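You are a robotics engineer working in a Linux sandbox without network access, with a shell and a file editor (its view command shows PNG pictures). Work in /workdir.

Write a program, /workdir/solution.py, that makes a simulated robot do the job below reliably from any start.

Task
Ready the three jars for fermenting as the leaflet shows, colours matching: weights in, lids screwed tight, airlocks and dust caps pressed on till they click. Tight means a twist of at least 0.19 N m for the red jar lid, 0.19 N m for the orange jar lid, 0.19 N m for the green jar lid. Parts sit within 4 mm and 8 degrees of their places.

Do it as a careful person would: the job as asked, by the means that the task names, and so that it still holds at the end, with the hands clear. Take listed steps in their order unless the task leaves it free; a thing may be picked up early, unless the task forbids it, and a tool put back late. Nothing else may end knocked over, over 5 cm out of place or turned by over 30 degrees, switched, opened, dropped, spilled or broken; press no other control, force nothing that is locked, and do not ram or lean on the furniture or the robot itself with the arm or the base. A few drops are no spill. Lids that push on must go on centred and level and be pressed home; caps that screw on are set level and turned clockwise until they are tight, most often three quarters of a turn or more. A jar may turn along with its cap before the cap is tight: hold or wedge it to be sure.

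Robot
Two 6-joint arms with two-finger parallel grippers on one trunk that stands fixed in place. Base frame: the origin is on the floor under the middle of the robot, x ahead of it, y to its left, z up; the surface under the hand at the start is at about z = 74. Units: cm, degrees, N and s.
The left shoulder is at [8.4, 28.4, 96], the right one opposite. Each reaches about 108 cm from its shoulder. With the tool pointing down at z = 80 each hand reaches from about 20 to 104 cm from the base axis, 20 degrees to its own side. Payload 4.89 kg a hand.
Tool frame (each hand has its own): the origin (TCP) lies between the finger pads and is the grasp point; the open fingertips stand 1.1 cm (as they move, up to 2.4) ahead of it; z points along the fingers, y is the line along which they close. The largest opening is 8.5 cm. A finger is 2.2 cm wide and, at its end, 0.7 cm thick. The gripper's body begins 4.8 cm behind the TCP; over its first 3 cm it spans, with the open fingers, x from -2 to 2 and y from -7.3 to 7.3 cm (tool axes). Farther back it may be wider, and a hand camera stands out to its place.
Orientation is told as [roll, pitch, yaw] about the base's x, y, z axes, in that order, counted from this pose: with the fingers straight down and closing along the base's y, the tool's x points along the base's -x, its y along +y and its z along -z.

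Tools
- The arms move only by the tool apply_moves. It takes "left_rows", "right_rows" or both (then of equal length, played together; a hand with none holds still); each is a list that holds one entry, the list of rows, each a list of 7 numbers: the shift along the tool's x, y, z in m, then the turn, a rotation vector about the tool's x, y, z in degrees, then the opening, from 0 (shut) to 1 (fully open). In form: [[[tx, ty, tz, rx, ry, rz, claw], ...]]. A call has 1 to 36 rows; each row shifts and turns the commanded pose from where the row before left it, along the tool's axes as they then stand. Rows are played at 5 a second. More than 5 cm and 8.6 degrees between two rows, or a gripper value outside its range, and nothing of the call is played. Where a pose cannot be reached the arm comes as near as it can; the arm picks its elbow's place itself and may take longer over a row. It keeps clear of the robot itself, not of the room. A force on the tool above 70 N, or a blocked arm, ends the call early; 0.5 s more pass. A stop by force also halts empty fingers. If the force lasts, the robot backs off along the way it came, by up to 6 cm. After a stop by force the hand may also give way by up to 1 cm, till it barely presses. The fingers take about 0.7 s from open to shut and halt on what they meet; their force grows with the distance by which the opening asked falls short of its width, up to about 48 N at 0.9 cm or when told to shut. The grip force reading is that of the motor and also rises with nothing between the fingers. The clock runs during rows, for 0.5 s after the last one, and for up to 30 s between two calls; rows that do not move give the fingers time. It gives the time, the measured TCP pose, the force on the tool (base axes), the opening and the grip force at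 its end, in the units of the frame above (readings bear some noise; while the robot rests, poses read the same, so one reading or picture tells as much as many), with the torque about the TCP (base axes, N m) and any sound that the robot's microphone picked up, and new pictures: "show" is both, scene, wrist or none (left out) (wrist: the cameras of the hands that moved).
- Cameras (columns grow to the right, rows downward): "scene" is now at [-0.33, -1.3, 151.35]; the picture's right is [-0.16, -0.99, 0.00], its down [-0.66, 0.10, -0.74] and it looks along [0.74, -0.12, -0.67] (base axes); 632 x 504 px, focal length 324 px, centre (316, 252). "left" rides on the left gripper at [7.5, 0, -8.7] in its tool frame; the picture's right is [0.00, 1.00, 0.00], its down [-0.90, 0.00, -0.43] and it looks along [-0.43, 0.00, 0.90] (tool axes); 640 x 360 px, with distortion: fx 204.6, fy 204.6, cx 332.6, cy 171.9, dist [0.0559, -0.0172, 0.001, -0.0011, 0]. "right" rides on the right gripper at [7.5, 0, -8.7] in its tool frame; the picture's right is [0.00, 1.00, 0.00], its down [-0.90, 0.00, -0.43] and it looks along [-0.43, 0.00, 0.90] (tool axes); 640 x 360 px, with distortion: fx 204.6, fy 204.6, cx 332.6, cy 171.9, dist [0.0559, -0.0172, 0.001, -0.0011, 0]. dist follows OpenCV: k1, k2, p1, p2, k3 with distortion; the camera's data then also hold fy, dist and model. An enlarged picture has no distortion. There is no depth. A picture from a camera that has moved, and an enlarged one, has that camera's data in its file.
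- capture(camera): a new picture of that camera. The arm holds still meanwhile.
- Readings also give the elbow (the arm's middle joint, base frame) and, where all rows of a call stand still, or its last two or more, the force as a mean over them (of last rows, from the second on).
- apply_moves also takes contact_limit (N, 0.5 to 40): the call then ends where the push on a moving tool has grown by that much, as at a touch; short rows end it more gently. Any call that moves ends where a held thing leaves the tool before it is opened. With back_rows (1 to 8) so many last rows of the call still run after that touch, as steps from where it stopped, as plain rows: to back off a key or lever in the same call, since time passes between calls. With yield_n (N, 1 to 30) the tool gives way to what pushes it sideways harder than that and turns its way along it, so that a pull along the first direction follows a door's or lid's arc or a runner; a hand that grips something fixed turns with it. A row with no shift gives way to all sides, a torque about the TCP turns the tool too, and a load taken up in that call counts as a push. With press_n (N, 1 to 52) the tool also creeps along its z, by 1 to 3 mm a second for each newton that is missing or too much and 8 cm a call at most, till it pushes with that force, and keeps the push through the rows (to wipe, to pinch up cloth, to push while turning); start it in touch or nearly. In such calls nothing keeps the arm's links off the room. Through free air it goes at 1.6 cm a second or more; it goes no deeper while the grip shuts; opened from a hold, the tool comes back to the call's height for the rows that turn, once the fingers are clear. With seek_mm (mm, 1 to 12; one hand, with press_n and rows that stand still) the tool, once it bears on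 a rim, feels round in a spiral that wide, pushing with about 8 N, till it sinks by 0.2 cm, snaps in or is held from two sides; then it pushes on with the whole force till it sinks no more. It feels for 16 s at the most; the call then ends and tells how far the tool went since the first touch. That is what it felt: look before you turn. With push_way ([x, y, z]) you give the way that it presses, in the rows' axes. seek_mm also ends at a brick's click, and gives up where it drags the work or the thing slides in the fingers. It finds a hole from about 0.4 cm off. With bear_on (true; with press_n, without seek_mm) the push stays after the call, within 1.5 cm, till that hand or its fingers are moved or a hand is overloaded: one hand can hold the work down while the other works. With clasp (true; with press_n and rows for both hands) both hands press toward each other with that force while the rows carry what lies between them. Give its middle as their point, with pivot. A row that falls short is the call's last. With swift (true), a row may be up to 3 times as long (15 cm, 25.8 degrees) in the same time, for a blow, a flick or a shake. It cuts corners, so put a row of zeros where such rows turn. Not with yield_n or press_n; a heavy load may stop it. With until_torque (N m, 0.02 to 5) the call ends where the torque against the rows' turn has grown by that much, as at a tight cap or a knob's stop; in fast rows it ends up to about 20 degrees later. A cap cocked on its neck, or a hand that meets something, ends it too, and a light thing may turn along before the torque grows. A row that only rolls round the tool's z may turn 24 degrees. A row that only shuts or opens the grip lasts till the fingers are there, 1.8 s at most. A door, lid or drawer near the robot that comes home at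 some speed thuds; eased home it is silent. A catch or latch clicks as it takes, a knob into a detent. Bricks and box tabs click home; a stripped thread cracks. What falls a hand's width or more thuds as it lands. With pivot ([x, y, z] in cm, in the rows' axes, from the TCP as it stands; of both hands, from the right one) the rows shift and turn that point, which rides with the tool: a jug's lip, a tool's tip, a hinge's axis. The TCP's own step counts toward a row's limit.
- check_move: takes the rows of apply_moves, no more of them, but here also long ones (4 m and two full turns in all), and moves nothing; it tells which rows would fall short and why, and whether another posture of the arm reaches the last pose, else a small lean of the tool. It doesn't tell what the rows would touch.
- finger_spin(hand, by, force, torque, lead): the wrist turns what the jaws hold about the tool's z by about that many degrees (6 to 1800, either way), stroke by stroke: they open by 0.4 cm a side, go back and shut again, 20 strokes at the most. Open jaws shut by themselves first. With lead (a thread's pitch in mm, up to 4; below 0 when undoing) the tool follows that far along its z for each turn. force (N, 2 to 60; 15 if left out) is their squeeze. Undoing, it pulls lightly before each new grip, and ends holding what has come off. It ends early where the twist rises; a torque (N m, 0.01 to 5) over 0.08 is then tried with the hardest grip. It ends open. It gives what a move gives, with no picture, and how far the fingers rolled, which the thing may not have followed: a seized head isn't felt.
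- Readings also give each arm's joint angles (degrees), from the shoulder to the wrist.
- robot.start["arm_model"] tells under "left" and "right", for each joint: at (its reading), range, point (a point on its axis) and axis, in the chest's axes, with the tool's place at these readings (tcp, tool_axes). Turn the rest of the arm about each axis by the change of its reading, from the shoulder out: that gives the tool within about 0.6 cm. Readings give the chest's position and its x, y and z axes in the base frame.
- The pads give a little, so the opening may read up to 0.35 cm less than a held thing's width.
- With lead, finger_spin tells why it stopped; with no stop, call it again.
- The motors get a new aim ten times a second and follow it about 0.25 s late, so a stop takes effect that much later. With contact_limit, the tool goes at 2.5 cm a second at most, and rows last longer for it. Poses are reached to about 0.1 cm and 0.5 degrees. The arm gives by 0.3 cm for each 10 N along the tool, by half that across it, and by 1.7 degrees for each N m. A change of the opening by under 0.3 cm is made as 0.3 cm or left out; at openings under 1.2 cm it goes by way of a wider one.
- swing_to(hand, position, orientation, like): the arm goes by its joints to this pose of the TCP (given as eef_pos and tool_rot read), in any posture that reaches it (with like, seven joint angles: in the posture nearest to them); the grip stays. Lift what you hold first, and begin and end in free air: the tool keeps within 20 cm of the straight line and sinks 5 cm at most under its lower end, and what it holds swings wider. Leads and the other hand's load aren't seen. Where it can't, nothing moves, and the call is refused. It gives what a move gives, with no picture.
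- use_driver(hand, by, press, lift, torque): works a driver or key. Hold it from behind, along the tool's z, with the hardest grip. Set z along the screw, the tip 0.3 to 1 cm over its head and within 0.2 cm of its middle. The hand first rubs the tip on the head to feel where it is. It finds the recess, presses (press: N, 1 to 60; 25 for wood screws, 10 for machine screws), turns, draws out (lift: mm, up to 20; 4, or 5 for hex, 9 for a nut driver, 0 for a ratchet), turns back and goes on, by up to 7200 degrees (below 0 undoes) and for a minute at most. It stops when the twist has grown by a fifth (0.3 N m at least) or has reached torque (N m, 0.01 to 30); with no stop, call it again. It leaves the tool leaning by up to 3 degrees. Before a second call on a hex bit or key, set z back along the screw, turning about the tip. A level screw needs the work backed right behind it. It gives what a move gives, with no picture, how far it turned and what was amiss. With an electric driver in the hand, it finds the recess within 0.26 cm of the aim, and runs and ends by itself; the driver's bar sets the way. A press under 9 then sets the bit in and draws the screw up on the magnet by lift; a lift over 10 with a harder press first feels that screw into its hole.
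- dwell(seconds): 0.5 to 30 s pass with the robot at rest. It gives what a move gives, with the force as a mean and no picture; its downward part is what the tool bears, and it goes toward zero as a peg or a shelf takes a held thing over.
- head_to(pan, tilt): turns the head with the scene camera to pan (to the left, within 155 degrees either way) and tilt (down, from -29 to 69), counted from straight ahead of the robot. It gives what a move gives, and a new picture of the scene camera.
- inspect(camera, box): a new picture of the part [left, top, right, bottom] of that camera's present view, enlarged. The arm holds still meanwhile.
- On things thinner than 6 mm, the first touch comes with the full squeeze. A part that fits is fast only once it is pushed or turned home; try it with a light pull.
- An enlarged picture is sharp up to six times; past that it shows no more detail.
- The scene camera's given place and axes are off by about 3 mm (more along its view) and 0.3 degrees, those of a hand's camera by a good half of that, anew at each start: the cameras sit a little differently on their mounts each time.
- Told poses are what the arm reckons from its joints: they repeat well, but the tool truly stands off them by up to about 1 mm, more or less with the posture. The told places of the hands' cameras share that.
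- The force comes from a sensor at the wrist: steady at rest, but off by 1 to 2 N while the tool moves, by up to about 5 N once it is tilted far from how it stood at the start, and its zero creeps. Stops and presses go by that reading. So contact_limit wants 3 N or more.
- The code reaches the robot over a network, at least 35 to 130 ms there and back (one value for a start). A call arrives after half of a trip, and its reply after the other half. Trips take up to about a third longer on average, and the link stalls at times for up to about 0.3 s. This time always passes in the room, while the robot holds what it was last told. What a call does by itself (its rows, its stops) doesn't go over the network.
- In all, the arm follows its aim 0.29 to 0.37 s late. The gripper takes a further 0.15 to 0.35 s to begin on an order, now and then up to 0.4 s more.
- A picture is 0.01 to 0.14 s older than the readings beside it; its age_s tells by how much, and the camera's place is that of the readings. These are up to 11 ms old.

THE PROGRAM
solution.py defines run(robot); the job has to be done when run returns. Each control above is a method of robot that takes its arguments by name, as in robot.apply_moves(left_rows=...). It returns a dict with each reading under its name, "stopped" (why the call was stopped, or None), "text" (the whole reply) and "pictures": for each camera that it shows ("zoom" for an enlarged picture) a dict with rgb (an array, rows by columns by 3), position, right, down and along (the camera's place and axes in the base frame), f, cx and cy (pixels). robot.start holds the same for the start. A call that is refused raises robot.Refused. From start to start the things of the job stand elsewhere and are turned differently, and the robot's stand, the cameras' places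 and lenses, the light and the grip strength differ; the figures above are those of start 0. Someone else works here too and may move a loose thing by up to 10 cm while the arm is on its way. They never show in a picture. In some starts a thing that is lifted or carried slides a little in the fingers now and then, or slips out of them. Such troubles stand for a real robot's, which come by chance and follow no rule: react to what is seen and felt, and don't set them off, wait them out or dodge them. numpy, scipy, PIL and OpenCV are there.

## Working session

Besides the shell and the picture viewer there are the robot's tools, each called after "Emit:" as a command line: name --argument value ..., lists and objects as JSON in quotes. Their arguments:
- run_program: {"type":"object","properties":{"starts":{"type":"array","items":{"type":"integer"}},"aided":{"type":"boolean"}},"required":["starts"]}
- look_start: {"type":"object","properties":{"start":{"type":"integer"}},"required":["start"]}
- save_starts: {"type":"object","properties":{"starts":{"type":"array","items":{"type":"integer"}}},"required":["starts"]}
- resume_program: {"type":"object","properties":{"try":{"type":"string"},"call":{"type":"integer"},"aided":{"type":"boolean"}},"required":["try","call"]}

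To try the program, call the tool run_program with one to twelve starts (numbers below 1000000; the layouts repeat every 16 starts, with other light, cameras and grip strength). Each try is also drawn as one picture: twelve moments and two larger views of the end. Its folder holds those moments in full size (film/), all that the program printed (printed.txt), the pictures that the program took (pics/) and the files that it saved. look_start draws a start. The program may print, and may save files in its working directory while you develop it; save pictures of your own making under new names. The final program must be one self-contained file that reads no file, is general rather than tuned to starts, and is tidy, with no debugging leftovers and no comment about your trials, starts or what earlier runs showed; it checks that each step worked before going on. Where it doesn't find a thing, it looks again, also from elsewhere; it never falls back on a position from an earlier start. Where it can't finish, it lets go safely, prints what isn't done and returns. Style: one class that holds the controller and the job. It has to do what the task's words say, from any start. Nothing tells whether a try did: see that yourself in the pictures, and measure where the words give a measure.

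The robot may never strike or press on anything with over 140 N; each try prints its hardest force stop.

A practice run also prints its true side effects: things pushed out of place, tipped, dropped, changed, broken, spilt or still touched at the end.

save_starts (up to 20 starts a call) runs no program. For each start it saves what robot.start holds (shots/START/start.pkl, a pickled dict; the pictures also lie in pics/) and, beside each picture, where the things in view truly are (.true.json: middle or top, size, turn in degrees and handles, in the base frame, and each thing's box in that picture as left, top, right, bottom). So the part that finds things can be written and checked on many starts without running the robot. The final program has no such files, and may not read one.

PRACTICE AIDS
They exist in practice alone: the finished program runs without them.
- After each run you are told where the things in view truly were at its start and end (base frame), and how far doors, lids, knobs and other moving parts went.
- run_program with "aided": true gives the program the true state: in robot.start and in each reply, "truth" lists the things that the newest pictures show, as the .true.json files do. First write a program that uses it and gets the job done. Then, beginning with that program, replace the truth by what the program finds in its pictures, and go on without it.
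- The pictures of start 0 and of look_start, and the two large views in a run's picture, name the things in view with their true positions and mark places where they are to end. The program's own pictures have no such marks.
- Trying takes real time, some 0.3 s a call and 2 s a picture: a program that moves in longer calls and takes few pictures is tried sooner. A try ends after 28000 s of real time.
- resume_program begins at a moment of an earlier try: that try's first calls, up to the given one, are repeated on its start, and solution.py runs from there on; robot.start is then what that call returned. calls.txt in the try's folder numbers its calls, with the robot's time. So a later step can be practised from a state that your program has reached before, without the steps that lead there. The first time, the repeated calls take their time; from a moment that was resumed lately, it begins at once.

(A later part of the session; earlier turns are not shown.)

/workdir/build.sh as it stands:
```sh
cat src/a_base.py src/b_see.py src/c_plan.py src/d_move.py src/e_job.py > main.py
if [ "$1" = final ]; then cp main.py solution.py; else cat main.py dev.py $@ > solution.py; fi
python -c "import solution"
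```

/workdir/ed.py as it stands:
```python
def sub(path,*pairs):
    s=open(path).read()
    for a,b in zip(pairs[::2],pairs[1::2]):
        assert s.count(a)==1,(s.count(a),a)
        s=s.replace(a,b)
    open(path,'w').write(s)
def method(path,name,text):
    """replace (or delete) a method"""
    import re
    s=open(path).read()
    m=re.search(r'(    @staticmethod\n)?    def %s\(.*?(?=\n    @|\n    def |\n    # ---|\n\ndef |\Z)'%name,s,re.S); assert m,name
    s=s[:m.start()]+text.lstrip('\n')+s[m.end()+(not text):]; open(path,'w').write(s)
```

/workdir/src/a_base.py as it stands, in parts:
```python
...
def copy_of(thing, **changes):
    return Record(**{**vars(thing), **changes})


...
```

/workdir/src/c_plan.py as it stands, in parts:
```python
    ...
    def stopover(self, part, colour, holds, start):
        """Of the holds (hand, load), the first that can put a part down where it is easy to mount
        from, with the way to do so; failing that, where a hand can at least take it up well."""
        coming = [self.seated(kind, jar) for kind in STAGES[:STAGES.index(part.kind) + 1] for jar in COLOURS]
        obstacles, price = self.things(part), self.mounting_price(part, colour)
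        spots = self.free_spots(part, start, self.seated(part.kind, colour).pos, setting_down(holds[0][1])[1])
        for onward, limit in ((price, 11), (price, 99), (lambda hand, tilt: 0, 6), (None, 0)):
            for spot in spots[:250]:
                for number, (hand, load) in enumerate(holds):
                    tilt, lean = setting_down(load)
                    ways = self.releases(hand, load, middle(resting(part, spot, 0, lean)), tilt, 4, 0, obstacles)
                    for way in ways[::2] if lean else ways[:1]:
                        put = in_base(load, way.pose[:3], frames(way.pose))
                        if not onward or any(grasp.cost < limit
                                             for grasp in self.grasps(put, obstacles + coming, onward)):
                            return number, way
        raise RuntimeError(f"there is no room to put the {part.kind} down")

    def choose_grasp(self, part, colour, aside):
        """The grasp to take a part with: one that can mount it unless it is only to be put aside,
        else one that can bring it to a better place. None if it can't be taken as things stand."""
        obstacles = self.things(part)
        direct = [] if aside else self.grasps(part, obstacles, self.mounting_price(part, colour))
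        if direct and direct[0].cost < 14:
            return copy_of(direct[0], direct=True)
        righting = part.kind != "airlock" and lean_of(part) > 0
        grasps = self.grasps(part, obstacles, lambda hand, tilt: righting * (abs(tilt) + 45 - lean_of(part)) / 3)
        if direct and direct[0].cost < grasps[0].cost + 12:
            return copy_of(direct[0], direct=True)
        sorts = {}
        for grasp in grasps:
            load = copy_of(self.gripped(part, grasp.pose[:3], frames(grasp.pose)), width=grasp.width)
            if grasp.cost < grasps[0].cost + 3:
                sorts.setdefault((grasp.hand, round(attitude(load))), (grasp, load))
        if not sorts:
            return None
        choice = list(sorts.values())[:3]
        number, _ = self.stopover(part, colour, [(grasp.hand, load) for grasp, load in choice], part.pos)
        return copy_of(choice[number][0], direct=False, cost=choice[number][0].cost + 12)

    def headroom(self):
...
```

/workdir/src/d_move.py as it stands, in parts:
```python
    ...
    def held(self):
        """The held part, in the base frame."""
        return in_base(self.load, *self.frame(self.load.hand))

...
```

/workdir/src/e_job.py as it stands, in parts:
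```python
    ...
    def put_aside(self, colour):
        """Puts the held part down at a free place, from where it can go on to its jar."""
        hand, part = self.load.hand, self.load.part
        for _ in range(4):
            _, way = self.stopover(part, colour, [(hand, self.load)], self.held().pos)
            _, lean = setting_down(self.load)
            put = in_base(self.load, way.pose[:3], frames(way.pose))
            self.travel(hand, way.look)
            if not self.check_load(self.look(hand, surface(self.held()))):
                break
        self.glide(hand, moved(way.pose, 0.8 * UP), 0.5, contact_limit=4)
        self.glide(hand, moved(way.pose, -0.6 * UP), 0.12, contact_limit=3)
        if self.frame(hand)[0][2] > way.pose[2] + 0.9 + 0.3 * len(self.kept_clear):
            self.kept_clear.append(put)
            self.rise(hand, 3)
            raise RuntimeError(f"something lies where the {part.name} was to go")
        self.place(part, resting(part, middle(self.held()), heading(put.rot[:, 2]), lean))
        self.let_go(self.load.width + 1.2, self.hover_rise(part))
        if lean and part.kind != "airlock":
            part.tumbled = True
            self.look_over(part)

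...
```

```bash
cd /workdir && python - <<'E'
from ed import *
sub('src/c_plan.py','''        number, _ = self.stopover(part, colour, [(grasp.hand, load) for grasp, load in choice], part.pos)
        return copy_of(choice[number][0], direct=False, cost=choice[number][0].cost + 12)
''','''        number, way = self.stopover(part, colour, [(grasp.hand, load) for grasp, load in choice], part.pos)
        return way and copy_of(choice[number][0], direct=False, cost=choice[number][0].cost + 12)
''','''        raise RuntimeError(f"there is no room to put the {part.kind} down")
''','''        return None, None
''')
sub('src/e_job.py','''self.held().pos)
            _, lean =''','''self.held().pos)
            if not way:
                raise RuntimeError(f"there is no room to put the {part.name} down")
            _, lean =''')
E
./build.sh && (TUMBLE=1 timeout 280 python sim.py 0 | cut -c1-900 & timeout 500 python sim.py -b 0 1 2 3 4 5 6 7 8 9 10 11 12 13 14 15; wait)
```

```text
0 OK cpu5 sim472 ops17 
1 OK cpu10 sim499 ops19 
2 OK cpu8 sim494 ops18 
3 OK cpu4 sim383 ops15 
4 OK cpu4 sim429 ops16 
5 OK cpu6 sim466 ops18 
6 OK cpu12 sim524 ops20 
7 OK cpu8 sim463 ops16 
8 OK cpu12 sim542 ops20 
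9 OK cpu5 sim417 ops16 
10 OK cpu7 sim489 ops17 
11 OK cpu7 sim453 ops16 
12 OK cpu8 sim522 ops19 
13 OK cpu8 sim472 ops17 
14 OK cpu5 sim438 ops18 
15 OK cpu14 sim519 ops18 
Giving up: the work makes no headway. Not done: red jar, red lid, orange lid, green lid, red cap, orange cap, green cap, red airlock, orange airlock, green airlock, first weight, second weight, third weight.
0 FAIL cpu138 sim747 ops40 oJ:l0(4) gJ:r0(5) rC:l-45(19)~90>[80,10] sW:l0(15)>[78,2] oC:r15(15)>[85,-20] sW:l0(14)>[75,0] fW:r45(17)~44>[72,15] fW:l0(14)>[72,20] fW:l0(14)>[72,15] sW:l0(14)>[72,2] fW:l0(14)>[72,20] fW:l0(14)>[72,15] gA:r0(15)>[98,-25] fW:l0(14)>[72,20] sW:l0(14)>[78,2] sW:l0(14)>[72,2] fW:l0(14)>[72,15] tW:l0(14)>[72,25] tW:l0(14)>[78,25] tW:l0(14)>[80,22] tW:l0(14)>[82,20] tW:l0(14)>[85,18] tW:l0(14)>[82,20] tW:l0(14)>[85,18] tW:l0(14)>[82,20] tW:l0(14)>[85,18] tW:l0(14)>[82,20] tW:l0(14)>[85,18] tW:l0(14)>[82,20] tW:l0(14)>[85,18] tW:l0(14)>[82,20] tW:l0(14)>[85,18] tW:l0(14)>[82,20] tW:l0(14)>[85,18] tW:l0(14)>[82,20] fW:l0(14)>[72,20] sW:l0(14)>[78,2] sW:l0(14)>[72,2] fW:l0(14)>[72,15] oC:r0(15)>[85,-25]
```

```bash
cd /workdir && cat t9.py fl.py
```

```text
"""replay the first survey of a run: python t9.py run..."""
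import sys
from fl import *
from u import truth
PAL={'table':(128,95,72),'glass':(160,150,140),'white':(255,255,255),'wood':(90,140,180),'red':(0,0,255),'orange':(0,130,255),'green':(0,200,0),'pale red':(150,150,255),'pale orange':(150,200,255),'pale green':(150,255,150),'black':(0,0,0),'known':(60,60,60)}
def paint(t): return np.uint8([PAL[n] for n in TINTS])[t]
for run in sys.argv[1:]:
    n=int(run.split('start')[1]); P=f'runs/{run}/pics/'
    Z=[load(z) for z in sorted(glob.glob(P+'*zoom.png'))[:12]]; Z=iter([z for z in Z if z['position'][2]>140])
    st=pickle.load(open(f'shots/{n%16}/start.pkl','rb'))
    J=JarSetter(Record(start=st,inspect=lambda **k:dict(pictures=dict(zoom=next(Z))))); J.park=lambda h:0
    J.scene=J.develop(J.view_of(load(sorted(glob.glob(P+'*scene.png'))[1]),'scene')); J.find_table(J.scene); v=J.survey()
    E={p.name:middle(p)-true_of(dict(truth=truth(n)),p)['centre'] for p in J.things(J.rack,J.leaflet) if true_of(dict(truth=truth(n)),p)}
    print(run,'table',J.table.pos,J.table.size,'missing',[p.name for p in J.missing()],'rack',J.rack.pos,'leaf',J.leaflet.pos,'bad',{k:e for k,e in E.items() if length(e-E['holder'])>.7})
    im=v.rgb[:,:,::-1].copy()
    for t in J.things()+[J.table]:
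        for p in project(v,outline(t,v.eye)[0]): cv2.circle(im,tuple(np.round(p).astype(int).tolist()),0,(0,255,255))
    cv2.imwrite('v/a.png',np.vstack([im,paint(v.tints),paint(J.unexplained(v))]))
"""helpers to replay logged fits"""
import pickle,glob,numpy as np,cv2
from main import *
from u import load
np.set_printoptions(precision=2,suppress=True,linewidth=200)
def tname(t):
    if t.kind == 'weight': return 'pickling weight'
    if t.kind == 'holder': return 'jar holder'
    if t.kind == 'jar': return {'red': 'radish', 'orange': 'carrot', 'green': 'bean'}[t.colour] + ' jar'
    return t.colour + {'lid': ' jar lid', 'cap': ' dust cap', 'airlock': ' airlock'}.get(t.kind, '?')
def fits(run):
    F,_=pickle.load(open(f'runs/{run}/fits.pkl','rb')); Z=sorted(glob.glob(f'runs/{run}/pics/*_zoom.png'),key=lambda p:int(p.split('/')[-1].split('_')[0]))
    for f in F: f['file']=Z[f['zoom']]
    return F
_c={}
def restore(f):
    J=JarSetter.__new__(JarSetter); vars(J).update(pickle.loads(f['me']))
    v=Record(**f['view']); 
    if _c.get('f')!=f['file']:
        v.rgb=cv2.imread(f['file'])[:,:,::-1].copy(); J.develop(v); _c.update(f=f['file'],d=(v.rgb,v.tints,v.shades))
    v.rgb,v.tints,v.shades=_c['d']
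    return J,v,pickle.loads(f['args']),pickle.loads(f['out'])
def true_of(f,t):
    c=[x for x in f['truth'] if x['name']==tname(t)]
    return min(c,key=lambda x:length(x['centre']-middle(t))) if c else None
def draw(J,v,things,cols=((0,255,255),(255,0,255),(0,255,0))):
    im=cv2.resize(v.rgb[:,:,::-1],None,fx=2,fy=2,interpolation=cv2.INTER_CUBIC)
    for t,c in zip(things,cols):
        P,_=outline(t,v.eye); P=P[J.in_sight(v,t,P)]
        for p in project(v,P): cv2.circle(im,tuple(np.round((p*2+.5)*16).astype(int).tolist()),20,c,-1,cv2.LINE_AA,4)
    return im
```

```bash
cd /workdir && sed -i 's/J.unexplained(v))/J.unexplained(v,J.parts[0]))/' t9.py && timeout 300 python t9.py 013_start17 013_start20 013_start27; ./build.sh
```

```text
013_start17 table [ 95.12 -10.21  71.  ] [129.46  72.93   3.  ] missing [] rack [ 89.67 -38.88  74.  ] leaf [114.23 -17.48  74.  ] bad {}
013_start20 table [ 95.27 -14.77  71.  ] [129.79  72.74   3.  ] missing [] rack [ 89.7  -43.57  74.  ] leaf [113.13  -7.54  74.  ] bad {}
013_start27 table [94.95 -4.27 71.  ] [128.82  72.46   3.  ] missing ['orange airlock'] rack [ 90.98 -24.73  74.  ] leaf [114.45   4.2   74.  ] bad {}
```

Emit:
run_program --starts '[16,18,19,20,21,22,23,24,25,26,27,28]' --aided true

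```text
start 16: the program ran to its end; ended at 821 s after 413 calls; force stops 0; side effects: none; picture: runs/014_start16/film.png
truly, at the start (base frame, cm): jar holder middle [80.0, -9.7, 75.4], turned 6.0 degrees; radish jar middle [105.0, 14.6, 79.2], turned -58.0 degrees; pickling weight middle [70.2, 7.5, 75.1], turned -159.0 degrees; carrot jar middle [83.2, 24.8, 79.2], turned -118.0 degrees; pickling weight middle [91.8, 12.2, 75.1], turned -121.0 degrees; bean jar middle [68.3, 18.0, 79.2], turned 80.0 degrees; pickling weight middle [69.8, 31.4, 75.1], turned -76.0 degrees; red jar lid middle [71.0, -54.6, 74.9], turned 180.0 degrees; red airlock middle [74.7, -23.5, 75.6], turned 126.0 degrees; red dust cap middle [101.2, 6.1, 74.7], turned -79.0 degrees; orange jar lid middle [74.5, -42.5, 74.9], turned -17.0 degrees; orange airlock middle [89.3, -59.1, 75.6], turned -64.0 degrees; orange dust cap middle [86.6, 1.4, 74.7], turned 50.0 degrees; green jar lid middle [67.6, -33.1, 74.9], turned 126.0 degrees; green airlock middle [93.0, -22.0, 75.6], turned -109.0 degrees; green dust cap middle [76.9, -31.8, 74.7], turned -9.0 degrees
truly, at the end (base frame, cm): jar holder middle [80.2, -9.7, 75.4], turned 6.0 degrees; radish jar middle [71.9, -10.4, 80.0], turned -59.0 degrees; pickling weight middle [72.0, -10.6, 83.5], turned 154.0 degrees; carrot jar middle [80.3, -9.5, 80.0], turned -31.0 degrees; pickling weight middle [88.8, -8.7, 83.5], turned 135.0 degrees; bean jar middle [88.8, -8.7, 80.0], turned 67.0 degrees; pickling weight middle [80.4, -9.5, 83.5], turned -124.0 degrees; red jar lid middle [71.9, -10.4, 85.0], turned 37.0 degrees; red airlock middle [71.9, -10.4, 88.5], turned 179.0 degrees; red dust cap middle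 [71.9, -10.4, 91.7], turned -79.0 degrees; orange jar lid middle [80.3, -9.5, 85.0], turned -105.0 degrees; orange airlock middle [80.3, -9.5, 88.5], turned -136.0 degrees; orange dust cap middle [80.3, -9.5, 91.7], turned 80.0 degrees; green jar lid middle [88.8, -8.7, 85.0], turned -89.0 degrees; green airlock middle [88.8, -8.7, 88.5], turned -180.0 degrees; green dust cap middle [88.8, -8.7, 91.7], turned -9.0 degrees
real 1056s cpu 20s mishaps 1 slips 0 {'red': 'jwlac', 'orange': 'jwlac', 'green': 'jwlac'}

start 18: the program ran to its end; ended at 740 s after 367 calls; force stops 0; side effects: none; picture: runs/014_start18/film.png
truly, at the start (base frame, cm): jar holder middle [86.0, -11.0, 75.4], turned -88.0 degrees; radish jar middle [90.5, 37.1, 79.2], turned -107.0 degrees; pickling weight middle [95.7, 9.6, 75.1], turned 44.0 degrees; carrot jar middle [93.0, 20.3, 79.2], turned -133.0 degrees; pickling weight middle [69.1, 13.1, 75.1], turned -27.0 degrees; bean jar middle [83.6, 21.4, 79.2], turned 116.0 degrees; pickling weight middle [71.3, 24.0, 75.1], turned 47.0 degrees; red jar lid middle [67.5, -45.0, 74.9], turned 40.0 degrees; red airlock middle [95.4, -7.1, 75.6], turned -121.0 degrees; red dust cap middle [65.6, -14.2, 74.7], turned 175.0 degrees; orange jar lid middle [80.8, -32.0, 74.9], turned -115.0 degrees; orange airlock middle [71.8, -36.0, 75.6], turned -179.0 degrees; orange dust cap middle [73.2, -11.3, 74.7], turned -173.0 degrees; green jar lid middle [86.4, -54.8, 74.9], turned -68.0 degrees; green airlock middle [99.9, -45.3, 75.6], turned 156.0 degrees; green dust cap middle [76.2, 4.0, 74.7], turned 131.0 degrees
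truly, at the end (base frame, cm): jar holder middle [86.1, -11.0, 75.4], turned -88.0 degrees; radish jar middle [86.1, -2.4, 80.0], turned -114.0 degrees; pickling weight middle [85.9, -2.3, 83.5], turned -97.0 degrees; carrot jar middle [86.3, -10.9, 80.0], turned -130.0 degrees; pickling weight middle [86.4, -19.4, 83.5], turned -46.0 degrees; bean jar middle [86.5, -19.4, 80.0], turned 42.0 degrees; pickling weight middle [86.4, -11.0, 83.5], turned -16.0 degrees; red jar lid middle [86.1, -2.4, 85.0], turned 40.0 degrees; red airlock middle [86.1, -2.4, 88.5], turned 171.0 degrees; red dust cap middle [86.1, -2.4, 91.7], turned 176.0 degrees; orange jar lid middle [86.3, -10.9, 85.0], turned 104.0 degrees; orange airlock middle [86.3, -10.9, 88.5], turned 180.0 degrees; orange dust cap middle [86.3, -10.9, 91.7], turned 126.0 degrees; green jar lid middle [86.5, -19.4, 85.0], turned 116.0 degrees; green airlock middle [86.5, -19.4, 88.5], turned -165.0 degrees; green dust cap middle [86.5, -19.4, 91.7], turned 131.0 degrees
real 941s cpu 25s mishaps 2 slips 1 {'red': 'jwlac', 'orange': 'jwlac', 'green': 'jwlac'}

start 19: the program ran to its end; ended at 579 s after 311 calls; force stops 0; side effects: none; picture: runs/014_start19/film.png
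truly, at the start (base frame, cm): jar holder middle [86.7, -19.6, 75.4], turned -85.0 degrees; radish jar middle [105.6, 12.5, 79.2], turned 159.0 degrees; pickling weight middle [65.1, -23.8, 75.1], turned 93.0 degrees; carrot jar middle [89.8, 22.4, 79.2], turned -71.0 degrees; pickling weight middle [63.8, -10.2, 75.1], turned -179.0 degrees; bean jar middle [74.2, -20.7, 79.2], turned -44.0 degrees; pickling weight middle [82.5, 7.7, 75.1], turned -165.0 degrees; red jar lid middle [82.0, -55.8, 74.9], turned -15.0 degrees; red airlock middle [73.2, -64.8, 75.6], turned -25.0 degrees; red dust cap middle [75.5, 11.4, 74.7], turned -94.0 degrees; orange jar lid middle [95.6, -68.3, 74.9], turned -22.0 degrees; orange airlock middle [80.6, -30.6, 75.6], turned -121.0 degrees; orange dust cap middle [78.1, -36.7, 74.7], turned -1.0 degrees; green jar lid middle [98.1, -40.4, 74.9], turned -171.0 degrees; green airlock middle [97.5, -27.8, 75.6], turned -78.0 degrees; green dust cap middle [65.8, -36.7, 74.7], turned 157.0 degrees
truly, at the end (base frame, cm): jar holder middle [86.8, -19.6, 75.4], turned -85.0 degrees; radish jar middle [86.2, -11.1, 80.0], turned 86.0 degrees; pickling weight middle [87.6, -27.9, 83.5], turned 83.0 degrees; carrot jar middle [86.9, -19.5, 80.0], turned -128.0 degrees; pickling weight middle [87.0, -19.5, 83.5], turned 170.0 degrees; bean jar middle [87.6, -27.9, 80.0], turned -54.0 degrees; pickling weight middle [86.2, -10.9, 83.5], turned 177.0 degrees; red jar lid middle [86.2, -11.1, 85.0], turned -52.0 degrees; red airlock middle [86.2, -11.1, 88.5], turned 179.0 degrees; red dust cap middle [86.2, -11.1, 91.7], turned -140.0 degrees; orange jar lid middle [86.9, -19.5, 85.0], turned -152.0 degrees; orange airlock middle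 [86.9, -19.5, 88.5], turned -166.0 degrees; orange dust cap middle [86.9, -19.5, 91.7], turned -1.0 degrees; green jar lid middle [87.6, -27.9, 85.0], turned 52.0 degrees; green airlock middle [87.6, -27.9, 88.5], turned 85.0 degrees; green dust cap middle [87.6, -27.9, 91.7], turned 156.0 degrees
real 787s cpu 18s mishaps 1 slips 0 {'red': 'jwlac', 'orange': 'jwlac', 'green': 'jwlac'}

start 20: the program ran to its end; ended at 624 s after 328 calls; force stops 0; side effects: none; picture: runs/014_start20/film.png
truly, at the start (base frame, cm): jar holder middle [87.8, -12.9, 75.4], turned 102.0 degrees; radish jar middle [87.0, 10.5, 79.2], turned 140.0 degrees; pickling weight middle [70.2, -11.0, 75.1], turned -144.0 degrees; carrot jar middle [93.6, 33.5, 79.2], turned 8.0 degrees; pickling weight middle [68.1, 2.1, 75.1], turned 22.0 degrees; bean jar middle [77.8, 30.1, 79.2], turned 74.0 degrees; pickling weight middle [69.1, 20.9, 75.1], turned -96.0 degrees; red jar lid middle [71.4, -48.3, 74.9], turned 122.0 degrees; red airlock middle [99.3, -41.7, 75.6], turned -133.0 degrees; red dust cap middle [70.4, -17.9, 74.7], turned 167.0 degrees; orange jar lid middle [70.2, -35.2, 74.9], turned -35.0 degrees; orange airlock middle [91.9, -58.2, 75.6], turned 145.0 degrees; orange dust cap middle [66.9, -27.1, 74.7], turned -88.0 degrees; green jar lid middle [82.5, -54.1, 74.9], turned 102.0 degrees; green airlock middle [96.6, -49.6, 75.6], turned -14.0 degrees; green dust cap middle [81.3, -35.0, 74.7], turned 2.0 degrees
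truly, at the end (base frame, cm): jar holder middle [87.8, -12.8, 75.4], turned 102.0 degrees; radish jar middle [89.6, -21.0, 80.0], turned 70.0 degrees; pickling weight middle [86.4, -4.5, 83.5], turned 133.0 degrees; carrot jar middle [87.9, -12.7, 80.0], turned -63.0 degrees; pickling weight middle [89.6, -21.0, 83.5], turned -65.0 degrees; bean jar middle [86.3, -4.6, 80.0], turned 54.0 degrees; pickling weight middle [88.0, -12.7, 83.5], turned -139.0 degrees; red jar lid middle [89.6, -21.0, 85.0], turned -48.0 degrees; red airlock middle [89.6, -21.0, 88.5], turned 144.0 degrees; red dust cap middle [89.6, -21.0, 91.7], turned 96.0 degrees; orange jar lid middle [87.9, -12.7, 85.0], turned -147.0 degrees; orange airlock middle [87.9, -12.7, 88.5], turned -179.0 degrees; orange dust cap middle [87.9, -12.7, 91.7], turned 152.0 degrees; green jar lid middle [86.3, -4.6, 85.0], turned 115.0 degrees; green airlock middle [86.3, -4.6, 88.5], turned -172.0 degrees; green dust cap middle [86.3, -4.6, 91.7], turned -118.0 degrees
real 823s cpu 19s mishaps 1 slips 1 {'red': 'jwlac', 'orange': 'jwlac', 'green': 'jwlac'}

start 21: the program ran to its end; ended at 671 s after 357 calls; force stops 0; side effects: none; picture: runs/014_start21/film.png
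truly, at the start (base frame, cm): jar holder middle [86.3, -16.3, 75.4], turned -89.0 degrees; radish jar middle [70.2, -10.4, 79.2], turned -38.0 degrees; pickling weight middle [97.6, -2.9, 75.1], turned 13.0 degrees; carrot jar middle [69.2, 3.6, 79.2], turned -105.0 degrees; pickling weight middle [82.8, 11.2, 75.1], turned -138.0 degrees; bean jar middle [75.6, 23.7, 79.2], turned -176.0 degrees; pickling weight middle [91.6, 25.7, 75.1], turned 135.0 degrees; red jar lid middle [97.8, -39.9, 74.9], turned 64.0 degrees; red airlock middle [76.6, -52.8, 75.6], turned 147.0 degrees; red dust cap middle [73.7, -21.5, 74.7], turned 29.0 degrees; orange jar lid middle [68.0, -44.0, 74.9], turned -42.0 degrees; orange airlock middle [99.4, -49.8, 75.6], turned 115.0 degrees; orange dust cap middle [66.4, -21.1, 74.7], turned 39.0 degrees; green jar lid middle [82.0, -39.2, 74.9], turned -94.0 degrees; green airlock middle [71.9, -30.3, 75.6], turned -78.0 degrees; green dust cap middle [95.8, -27.6, 74.7], turned 158.0 degrees
truly, at the end (base frame, cm): jar holder middle [86.4, -16.3, 75.4], turned -89.0 degrees; radish jar middle [86.4, -7.6, 80.0], turned 31.0 degrees; pickling weight middle [86.5, -7.7, 83.5], turned -14.0 degrees; carrot jar middle [86.5, -16.1, 80.0], turned -117.0 degrees; pickling weight middle [86.7, -24.6, 83.5], turned 162.0 degrees; bean jar middle [86.6, -24.6, 80.0], turned 19.0 degrees; pickling weight middle [86.5, -16.0, 83.5], turned 123.0 degrees; red jar lid middle [86.4, -7.6, 85.0], turned 80.0 degrees; red airlock middle [86.4, -7.6, 88.5], turned 180.0 degrees; red dust cap middle [86.4, -7.6, 91.7], turned -92.0 degrees; orange jar lid middle [86.5, -16.1, 85.0], turned -98.0 degrees; orange airlock middle [86.5, -16.1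, 88.5], turned 178.0 degrees; orange dust cap middle [86.5, -16.1, 91.7], turned 9.0 degrees; green jar lid middle [86.6, -24.6, 85.0], turned 80.0 degrees; green airlock middle [86.6, -24.6, 88.5], turned -176.0 degrees; green dust cap middle [86.6, -24.6, 91.7], turned 128.0 degrees
real 893s cpu 20s mishaps 0 slips 0 {'red': 'jwlac', 'orange': 'jwlac', 'green': 'jwlac'}

start 22: the program ran to its end; ended at 695 s after 360 calls; force stops 0; side effects: none; picture: runs/014_start22/film.png
truly, at the start (base frame, cm): jar holder middle [91.6, -5.1, 75.4], turned -92.0 degrees; radish jar middle [94.7, 28.4, 79.2], turned -12.0 degrees; pickling weight middle [81.4, 20.3, 75.1], turned -7.0 degrees; carrot jar middle [94.0, 18.5, 79.2], turned -9.0 degrees; pickling weight middle [67.7, 38.0, 75.1], turned -167.0 degrees; bean jar middle [76.6, 12.7, 79.2], turned 144.0 degrees; pickling weight middle [73.0, 27.5, 75.1], turned 41.0 degrees; red jar lid middle [77.6, -10.7, 74.9], turned 152.0 degrees; red airlock middle [82.3, -35.5, 75.6], turned 95.0 degrees; red dust cap middle [86.3, 13.5, 74.7], turned 138.0 degrees; orange jar lid middle [74.2, -39.0, 74.9], turned -105.0 degrees; orange airlock middle [74.3, -50.9, 75.6], turned 156.0 degrees; orange dust cap middle [70.1, -1.5, 74.7], turned 96.0 degrees; green jar lid middle [83.5, -51.1, 74.9], turned 95.0 degrees; green airlock middle [96.9, -37.8, 75.6], turned 73.0 degrees; green dust cap middle [82.6, -1.5, 74.7], turned -90.0 degrees
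truly, at the end (base frame, cm): jar holder middle [86.6, -5.1, 75.4], turned -86.0 degrees; radish jar middle [86.1, 3.4, 80.0], turned 2.0 degrees; pickling weight middle [86.8, -5.0, 83.5], turned -175.0 degrees; carrot jar middle [86.7, -5.0, 80.0], turned -101.0 degrees; pickling weight middle [86.1, 3.4, 83.5], turned -92.0 degrees; bean jar middle [87.3, -13.4, 80.0], turned 119.0 degrees; pickling weight middle [87.4, -13.4, 83.5], turned -14.0 degrees; red jar lid middle [86.1, 3.4, 85.0], turned 117.0 degrees; red airlock middle [86.1, 3.4, 88.5], turned -179.0 degrees; red dust cap middle [86.1, 3.4, 91.7], turned -162.0 degrees; orange jar lid middle [86.7, -5.0, 85.0], turned -84.0 degrees; orange airlock middle [86.7, -5.0, 88.5], turned -170.0 degrees; orange dust cap middle [86.7, -5.0, 91.7], turned 96.0 degrees; green jar lid middle [87.3, -13.4, 85.0], turned -56.0 degrees; green airlock middle [87.3, -13.4, 88.5], turned -173.0 degrees; green dust cap middle [87.3, -13.4, 91.7], turned -164.0 degrees
real 904s cpu 25s mishaps 0 slips 0 {'red': 'jwlac', 'orange': 'jwlac', 'green': 'jwlac'}

start 23: the program ran to its end; ended at 700 s after 362 calls; force stops 0; side effects: none; picture: runs/014_start23/film.png
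truly, at the start (base frame, cm): jar holder middle [90.2, -7.0, 75.4], turned 89.0 degrees; radish jar middle [87.1, 44.3, 79.2], turned 86.0 degrees; pickling weight middle [79.4, -8.9, 75.1], turned -88.0 degrees; carrot jar middle [76.7, 22.7, 79.2], turned 179.0 degrees; pickling weight middle [77.3, -1.5, 75.1], turned 7.0 degrees; bean jar middle [73.5, 13.7, 79.2], turned -136.0 degrees; pickling weight middle [77.3, 4.8, 75.1], turned 6.0 degrees; red jar lid middle [70.3, -47.4, 74.9], turned 32.0 degrees; red airlock middle [96.0, -27.0, 75.6], turned 79.0 degrees; red dust cap middle [69.2, -26.3, 74.7], turned -29.0 degrees; orange jar lid middle [78.3, -25.5, 74.9], turned 143.0 degrees; orange airlock middle [82.9, -48.9, 75.6], turned 93.0 degrees; orange dust cap middle [69.5, -8.8, 74.7], turned -145.0 degrees; green jar lid middle [101.4, -42.7, 74.9], turned 82.0 degrees; green airlock middle [69.2, -34.4, 75.6], turned -172.0 degrees; green dust cap middle [86.4, 17.6, 74.7], turned -121.0 degrees
truly, at the end (base frame, cm): jar holder middle [86.9, -5.9, 75.4], turned 101.0 degrees; radish jar middle [88.7, -14.1, 80.0], turned 2.0 degrees; pickling weight middle [88.8, -14.1, 83.5], turned -157.0 degrees; carrot jar middle [87.1, -5.8, 80.0], turned 75.0 degrees; pickling weight middle [87.1, -5.8, 83.5], turned -142.0 degrees; bean jar middle [85.4, 2.5, 80.0], turned -125.0 degrees; pickling weight middle [85.5, 2.5, 83.5], turned 47.0 degrees; red jar lid middle [88.7, -14.1, 85.0], turned -134.0 degrees; red airlock middle [88.7, -14.1, 88.5], turned -155.0 degrees; red dust cap middle [88.7, -14.1, 91.7], turned -116.0 degrees; orange jar lid middle [87.1, -5.8, 85.0], turned -180.0 degrees; orange airlock middle [87.1, -5.8, 88.5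], turned -164.0 degrees; orange dust cap middle [87.1, -5.8, 91.7], turned 140.0 degrees; green jar lid middle [85.4, 2.5, 85.0], turned 57.0 degrees; green airlock middle [85.4, 2.5, 88.5], turned -180.0 degrees; green dust cap middle [85.4, 2.5, 91.7], turned 104.0 degrees
real 903s cpu 23s mishaps 2 slips 0 {'red': 'jwlac', 'orange': 'jwlac', 'green': 'jwlac'}

start 24: the program ran to its end; ended at 696 s after 354 calls; force stops 0; side effects: none; picture: runs/014_start24/film.png
truly, at the start (base frame, cm): jar holder middle [86.9, -3.3, 75.4], turned -88.0 degrees; radish jar middle [77.1, 2.7, 79.2], turned 2.0 degrees; pickling weight middle [88.7, 19.7, 75.1], turned -46.0 degrees; carrot jar middle [94.5, 43.0, 79.2], turned -33.0 degrees; pickling weight middle [98.4, 8.1, 75.1], turned 57.0 degrees; bean jar middle [76.3, 11.3, 79.2], turned 149.0 degrees; pickling weight middle [78.0, 32.0, 75.1], turned 21.0 degrees; red jar lid middle [91.1, -50.2, 74.9], turned -70.0 degrees; red airlock middle [97.2, -4.9, 75.6], turned 110.0 degrees; red dust cap middle [66.0, -18.3, 74.7], turned -60.0 degrees; orange jar lid middle [78.4, -27.2, 74.9], turned 51.0 degrees; orange airlock middle [99.2, -32.5, 75.6], turned 126.0 degrees; orange dust cap middle [66.7, -28.8, 74.7], turned -17.0 degrees; green jar lid middle [98.0, -19.9, 74.9], turned -117.0 degrees; green airlock middle [77.4, -16.1, 75.6], turned 67.0 degrees; green dust cap middle [69.2, -0.3, 74.7], turned 73.0 degrees
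truly, at the end (base frame, cm): jar holder middle [86.0, -3.7, 75.4], turned -89.0 degrees; radish jar middle [86.0, 4.9, 80.0], turned 55.0 degrees; pickling weight middle [86.4, -12.1, 83.5], turned -54.0 degrees; carrot jar middle [86.2, -3.5, 80.0], turned -115.0 degrees; pickling weight middle [86.3, -3.5, 83.5], turned -25.0 degrees; bean jar middle [86.3, -12.1, 80.0], turned -159.0 degrees; pickling weight middle [86.0, 4.8, 83.5], turned 88.0 degrees; red jar lid middle [86.0, 4.9, 85.0], turned -145.0 degrees; red airlock middle [86.0, 4.9, 88.5], turned 180.0 degrees; red dust cap middle [86.0, 4.9, 91.7], turned 46.0 degrees; orange jar lid middle [86.2, -3.5, 85.0], turned -114.0 degrees; orange airlock middle [86.2, -3.5, 88.5], turned 180.0 degrees; orange dust cap middle [86.2, -3.5, 91.7], turned -18.0 degrees; green jar lid middle [86.3, -12.1, 85.0], turned 92.0 degrees; green airlock middle [86.3, -12.1, 88.5], turned 171.0 degrees; green dust cap middle [86.3, -12.1, 91.7], turned 14.0 degrees
real 901s cpu 28s mishaps 0 slips 0 {'red': 'jwlac', 'orange': 'jwlac', 'green': 'jwlac'}

start 25: the program ran to its end; ended at 608 s after 315 calls; force stops 0; side effects: none; picture: runs/014_start25/film.png
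truly, at the start (base frame, cm): jar holder middle [83.2, -23.9, 75.4], turned -86.0 degrees; radish jar middle [102.5, 5.3, 79.2], turned -95.0 degrees; pickling weight middle [70.2, -1.6, 75.1], turned 61.0 degrees; carrot jar middle [79.7, 9.2, 79.2], turned 86.0 degrees; pickling weight middle [70.0, -21.3, 75.1], turned -16.0 degrees; bean jar middle [92.3, -0.6, 79.2], turned -157.0 degrees; pickling weight middle [83.4, 18.0, 75.1], turned -20.0 degrees; red jar lid middle [82.6, -56.4, 74.9], turned -176.0 degrees; red airlock middle [104.5, -45.3, 75.6], turned -143.0 degrees; red dust cap middle [76.8, -5.5, 74.7], turned -176.0 degrees; orange jar lid middle [80.3, -69.3, 74.9], turned 137.0 degrees; orange airlock middle [72.6, -34.1, 75.6], turned 95.0 degrees; orange dust cap middle [97.6, -37.5, 74.7], turned 69.0 degrees; green jar lid middle [69.9, -43.9, 74.9], turned -28.0 degrees; green airlock middle [95.1, -23.7, 75.6], turned 83.0 degrees; green dust cap middle [65.9, -28.5, 74.7], turned -177.0 degrees
truly, at the end (base frame, cm): jar holder middle [83.3, -23.9, 75.4], turned -86.0 degrees; radish jar middle [82.8, -15.3, 80.0], turned -168.0 degrees; pickling weight middle [83.5, -23.7, 83.5], turned 50.0 degrees; carrot jar middle [83.4, -23.7, 80.0], turned 75.0 degrees; pickling weight middle [84.1, -32.3, 83.5], turned -33.0 degrees; bean jar middle [84.1, -32.4, 80.0], turned 95.0 degrees; pickling weight middle [82.9, -15.3, 83.5], turned -44.0 degrees; red jar lid middle [82.8, -15.3, 85.0], turned 132.0 degrees; red airlock middle [82.8, -15.3, 88.5], turned 180.0 degrees; red dust cap middle [82.8, -15.3, 91.7], turned -151.0 degrees; orange jar lid middle [83.4, -23.7, 85.0], turned 14.0 degrees; orange airlock middle [83.4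, -23.7, 88.5], turned -165.0 degrees; orange dust cap middle [83.4, -23.7, 91.7], turned 53.0 degrees; green jar lid middle [84.1, -32.4, 85.0], turned 157.0 degrees; green airlock middle [84.1, -32.4, 88.5], turned -172.0 degrees; green dust cap middle [84.1, -32.4, 91.7], turned -178.0 degrees
real 807s cpu 18s mishaps 0 slips 0 {'red': 'jwlac', 'orange': 'jwlac', 'green': 'jwlac'}

start 26: the program ran to its end; ended at 1000 s after 606 calls; force stops 0; side effects: pickle weight carrot broken; picture: runs/014_start26/film.png
truly, at the start (base frame, cm): jar holder middle [85.6, -4.4, 75.4], turned -89.0 degrees; radish jar middle [81.5, 31.9, 79.2], turned 137.0 degrees; pickling weight middle [66.7, -1.7, 75.1], turned 55.0 degrees; carrot jar middle [70.6, 19.7, 79.2], turned 125.0 degrees; pickling weight middle [100.0, 25.3, 75.1], turned -119.0 degrees; bean jar middle [86.3, 19.6, 79.2], turned -73.0 degrees; pickling weight middle [66.4, 8.5, 75.1], turned -94.0 degrees; red jar lid middle [70.8, -48.8, 74.9], turned -91.0 degrees; red airlock middle [81.4, -26.3, 75.6], turned 110.0 degrees; red dust cap middle [66.5, -12.4, 74.7], turned -152.0 degrees; orange jar lid middle [97.6, 2.6, 74.9], turned 111.0 degrees; orange airlock middle [68.0, -31.6, 75.6], turned 170.0 degrees; orange dust cap middle [69.3, -22.7, 74.7], turned -103.0 degrees; green jar lid middle [79.1, -41.4, 74.9], turned 176.0 degrees; green airlock middle [75.8, -6.1, 75.6], turned -9.0 degrees; green dust cap middle [94.7, -17.5, 74.7], turned -133.0 degrees
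truly, at the end (base frame, cm): jar holder middle [85.6, -4.4, 75.4], turned -89.0 degrees; radish jar middle [85.5, 4.1, 80.0], turned -161.0 degrees; pickling weight middle [85.9, -12.9, 83.5], turned 56.0 degrees; carrot jar middle [85.6, -4.5, 80.0], turned 66.0 degrees; pickling weight middle [385.0, 1605.0, -5998.9], turned -123.0 degrees; bean jar middle [85.9, -12.9, 80.0], turned -56.0 degrees; pickling weight middle [85.5, 4.1, 83.5], turned -19.0 degrees; red jar lid middle [70.8, -48.8, 74.9], turned -91.0 degrees; red airlock middle [75.0, -22.5, 75.6], turned 90.0 degrees; red dust cap middle [72.5, 12.5, 74.7], turned -152.0 degrees; orange jar lid middle [82.7, 17.5, 74.9], turned -175.0 degrees; orange airlock middle [68.0, -31.6, 75.6], turned 170.0 degrees; orange dust cap middle [80.1, -32.4, 74.7], turned -103.0 degrees; green jar lid middle [79.1, -41.4, 74.9], turned 176.0 degrees; green airlock middle [72.5, 0.1, 75.6], turned 90.0 degrees; green dust cap middle [72.5, -12.5, 74.7], turned 5.0 degrees
Giving up: the work makes no headway. Not done: red lid, orange lid, green lid, red cap, orange cap,
real 1138s cpu 38s mishaps 3 slips 0 {'red': 'jw', 'orange': 'j', 'green': 'jw'}

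start 27: the program ran to its end; ended at 1409 s after 802 calls; force stops 0; side effects: none; picture: runs/014_start27/film.png
truly, at the start (base frame, cm): jar holder middle [89.7, -0.7, 75.4], turned -129.0 degrees; radish jar middle [66.7, 18.2, 79.2], turned -73.0 degrees; pickling weight middle [72.2, 7.1, 75.1], turned -92.0 degrees; carrot jar middle [74.8, 36.8, 79.2], turned -101.0 degrees; pickling weight middle [82.9, 24.2, 75.1], turned 2.0 degrees; bean jar middle [96.4, 26.1, 79.2], turned -108.0 degrees; pickling weight middle [94.3, 43.2, 75.1], turned 22.0 degrees; red jar lid middle [79.7, -27.9, 74.9], turned -114.0 degrees; red airlock middle [72.3, -44.5, 75.6], turned 75.0 degrees; red dust cap middle [80.9, 16.9, 74.7], turned -87.0 degrees; orange jar lid middle [103.4, -35.8, 74.9], turned -120.0 degrees; orange airlock middle [92.3, -32.2, 78.1], turned -85.0 degrees; orange dust cap middle [80.1, -40.9, 74.7], turned 157.0 degrees; green jar lid middle [72.0, -54.2, 74.9], turned 158.0 degrees; green airlock middle [91.1, -49.3, 75.6], turned 122.0 degrees; green dust cap middle [70.4, -19.9, 74.7], turned -39.0 degrees
truly, at the end (base frame, cm): jar holder middle [84.4, 0.8, 75.4], turned -117.0 degrees; radish jar middle [88.5, 8.4, 80.0], turned -21.0 degrees; pickling weight middle [80.7, -6.8, 83.5], turned -106.0 degrees; carrot jar middle [84.4, 1.0, 80.0], turned -59.0 degrees; pickling weight middle [88.5, 8.4, 83.5], turned 54.0 degrees; bean jar middle [80.8, -6.7, 80.0], turned 132.0 degrees; pickling weight middle [84.4, 1.0, 83.5], turned 109.0 degrees; red jar lid middle [88.5, 8.4, 85.0], turned -24.0 degrees; red airlock middle [88.5, 8.4, 88.5], turned 179.0 degrees; red dust cap middle [77.5, 15.1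, 74.7], turned -88.0 degrees; orange jar lid middle [84.4, 1.0, 85.0], turned 155.0 degrees; orange airlock middle [92.3, -32.2, 78.1], turned -85.0 degrees; orange dust cap middle [80.1, -40.9, 74.7], turned 157.0 degrees; green jar lid middle [80.8, -6.7, 85.0], turned 15.0 degrees; green airlock middle [80.8, -6.7, 88.5], turned -180.0 degrees; green dust cap middle [75.0, -20.0, 74.7], turned -39.0 degrees
Giving up: the work makes no headway. Not done: red cap, orange cap, green cap, orange airlock.
real 1587s cpu 51s mishaps 2 slips 0 {'red': 'jwla', 'orange': 'jwl', 'green': 'jwla'}

start 28: the program ran to its end; ended at 714 s after 361 calls; force stops 0; side effects: none; picture: runs/014_start28/film.png
truly, at the start (base frame, cm): jar holder middle [87.0, -15.0, 75.4], turned -90.0 degrees; radish jar middle [74.1, 3.4, 79.2], turned 61.0 degrees; pickling weight middle [66.9, -5.3, 75.1], turned 100.0 degrees; carrot jar middle [85.3, 3.0, 79.2], turned 104.0 degrees; pickling weight middle [94.8, 2.9, 75.1], turned 2.0 degrees; bean jar middle [74.8, 13.1, 79.2], turned 149.0 degrees; pickling weight middle [84.1, 21.6, 75.1], turned 96.0 degrees; red jar lid middle [79.2, -44.2, 74.9], turned -110.0 degrees; red airlock middle [72.4, -32.9, 75.6], turned 178.0 degrees; red dust cap middle [98.7, -10.8, 74.7], turned -12.0 degrees; orange jar lid middle [74.7, -19.9, 74.9], turned 164.0 degrees; orange airlock middle [97.8, -46.9, 75.6], turned -155.0 degrees; orange dust cap middle [96.6, -22.5, 74.7], turned -65.0 degrees; green jar lid middle [66.3, -23.3, 74.9], turned -172.0 degrees; green airlock middle [69.3, -43.3, 75.6], turned -16.0 degrees; green dust cap middle [73.9, -8.1, 74.7], turned 104.0 degrees
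truly, at the end (base frame, cm): jar holder middle [87.1, -15.0, 75.4], turned -90.0 degrees; radish jar middle [87.3, -6.5, 80.0], turned -28.0 degrees; pickling weight middle [87.2, -23.4, 83.5], turned 86.0 degrees; carrot jar middle [87.2, -15.0, 80.0], turned 17.0 degrees; pickling weight middle [87.4, -6.6, 83.5], turned -132.0 degrees; bean jar middle [87.2, -23.4, 80.0], turned 86.0 degrees; pickling weight middle [87.3, -15.0, 83.5], turned 54.0 degrees; red jar lid middle [87.3, -6.5, 85.0], turned -102.0 degrees; red airlock middle [87.3, -6.5, 88.5], turned 180.0 degrees; red dust cap middle [87.3, -6.5, 91.7], turned -56.0 degrees; orange jar lid middle [87.2, -15.0, 85.0], turned 79.0 degrees; orange airlock middle [87.2, -15.0, 88.5], turned 180.0 degrees; orange dust cap middle [87.2, -15.0, 91.7], turned -110.0 degrees; green jar lid middle [87.2, -23.4, 85.0], turned 46.0 degrees; green airlock middle [87.2, -23.4, 88.5], turned 180.0 degrees; green dust cap middle [87.2, -23.4, 91.7], turned 104.0 degrees
real 956s cpu 22s mishaps 0 slips 0 {'red': 'jwlac', 'orange': 'jwlac', 'green': 'jwlac'}
```

```bash
cd /workdir
for n in 16 18 19 20 23 26 27; do echo == $n; grep -n "PRINT\|^cam" runs/014_start$n/log.txt | cut -c1-220; done
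```

```text
== 16
13:cam {'scene': array([0.34, 0.16, 0.  ]), 'left': array([-0.01, -0.01, -0.17]), 'right': array([-0.07,  0.03,  0.31])} missing []
536:PRINT Trying again: the red cap doesn't go into its seat.
== 18
8:cam {'scene': array([-0.55,  0.07,  0.  ]), 'left': array([ 0.03, -0.1 , -0.21]), 'right': array([ 0.02, -0.16, -0.2 ])} missing []
42:PRINT Trying again: the green jar doesn't lie as the grasp was planned.
167:PRINT Trying again: the first weight slipped out of the fingers.
== 19
8:cam {'scene': array([0.65, 0.17, 0.  ]), 'left': array([ 0.03, -0.02, -0.27]), 'right': array([0.02, 0.06, 0.15])} missing []
334:PRINT Trying again: the green airlock is no longer where it was.
== 20
8:cam {'scene': array([ 0.17, -0.43,  0.  ]), 'left': array([-0.  , -0.04, -0.56]), 'right': array([-0.08, -0.02,  0.01])} missing []
277:PRINT Trying again: the red airlock slipped out of the fingers.
== 23
8:cam {'scene': array([-0.47,  0.91,  0.  ]), 'left': array([ 0.23, -0.1 , -0.06]), 'right': array([ 0.15, -0.12, -0.43])} missing []
124:PRINT Trying again: the third weight doesn't lie as the grasp was planned.
356:PRINT Trying again: the red airlock doesn't lie as the grasp was planned.
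== 26
8:cam {'scene': array([-0.13,  0.8 ,  0.  ]), 'left': array([ 0.09, -0.08,  0.33]), 'right': array([-0.02,  0.03,  0.07])} missing []
185:PRINT Trying again: the third weight doesn't sit in its place.
609:PRINT Trying again: the orange lid doesn't lie as the grasp was planned.
920:PRINT Giving up: the work makes no headway. Not done: red lid, orange lid, green lid, red cap, orange cap, green cap, red airlock, orange airlock, green airlock, third weight.
== 27
15:cam {'scene': array([ 0.72, -0.64,  0.  ]), 'left': array([-0.08,  0.05, -0.16]), 'right': array([-0.02, -0.11,  0.06])} missing ['orange airlock']
430:PRINT Trying again: the orange airlock is no longer where it was.
1173:PRINT Giving up: the work makes no headway. Not done: red cap, orange cap, green cap, orange airlock.
```

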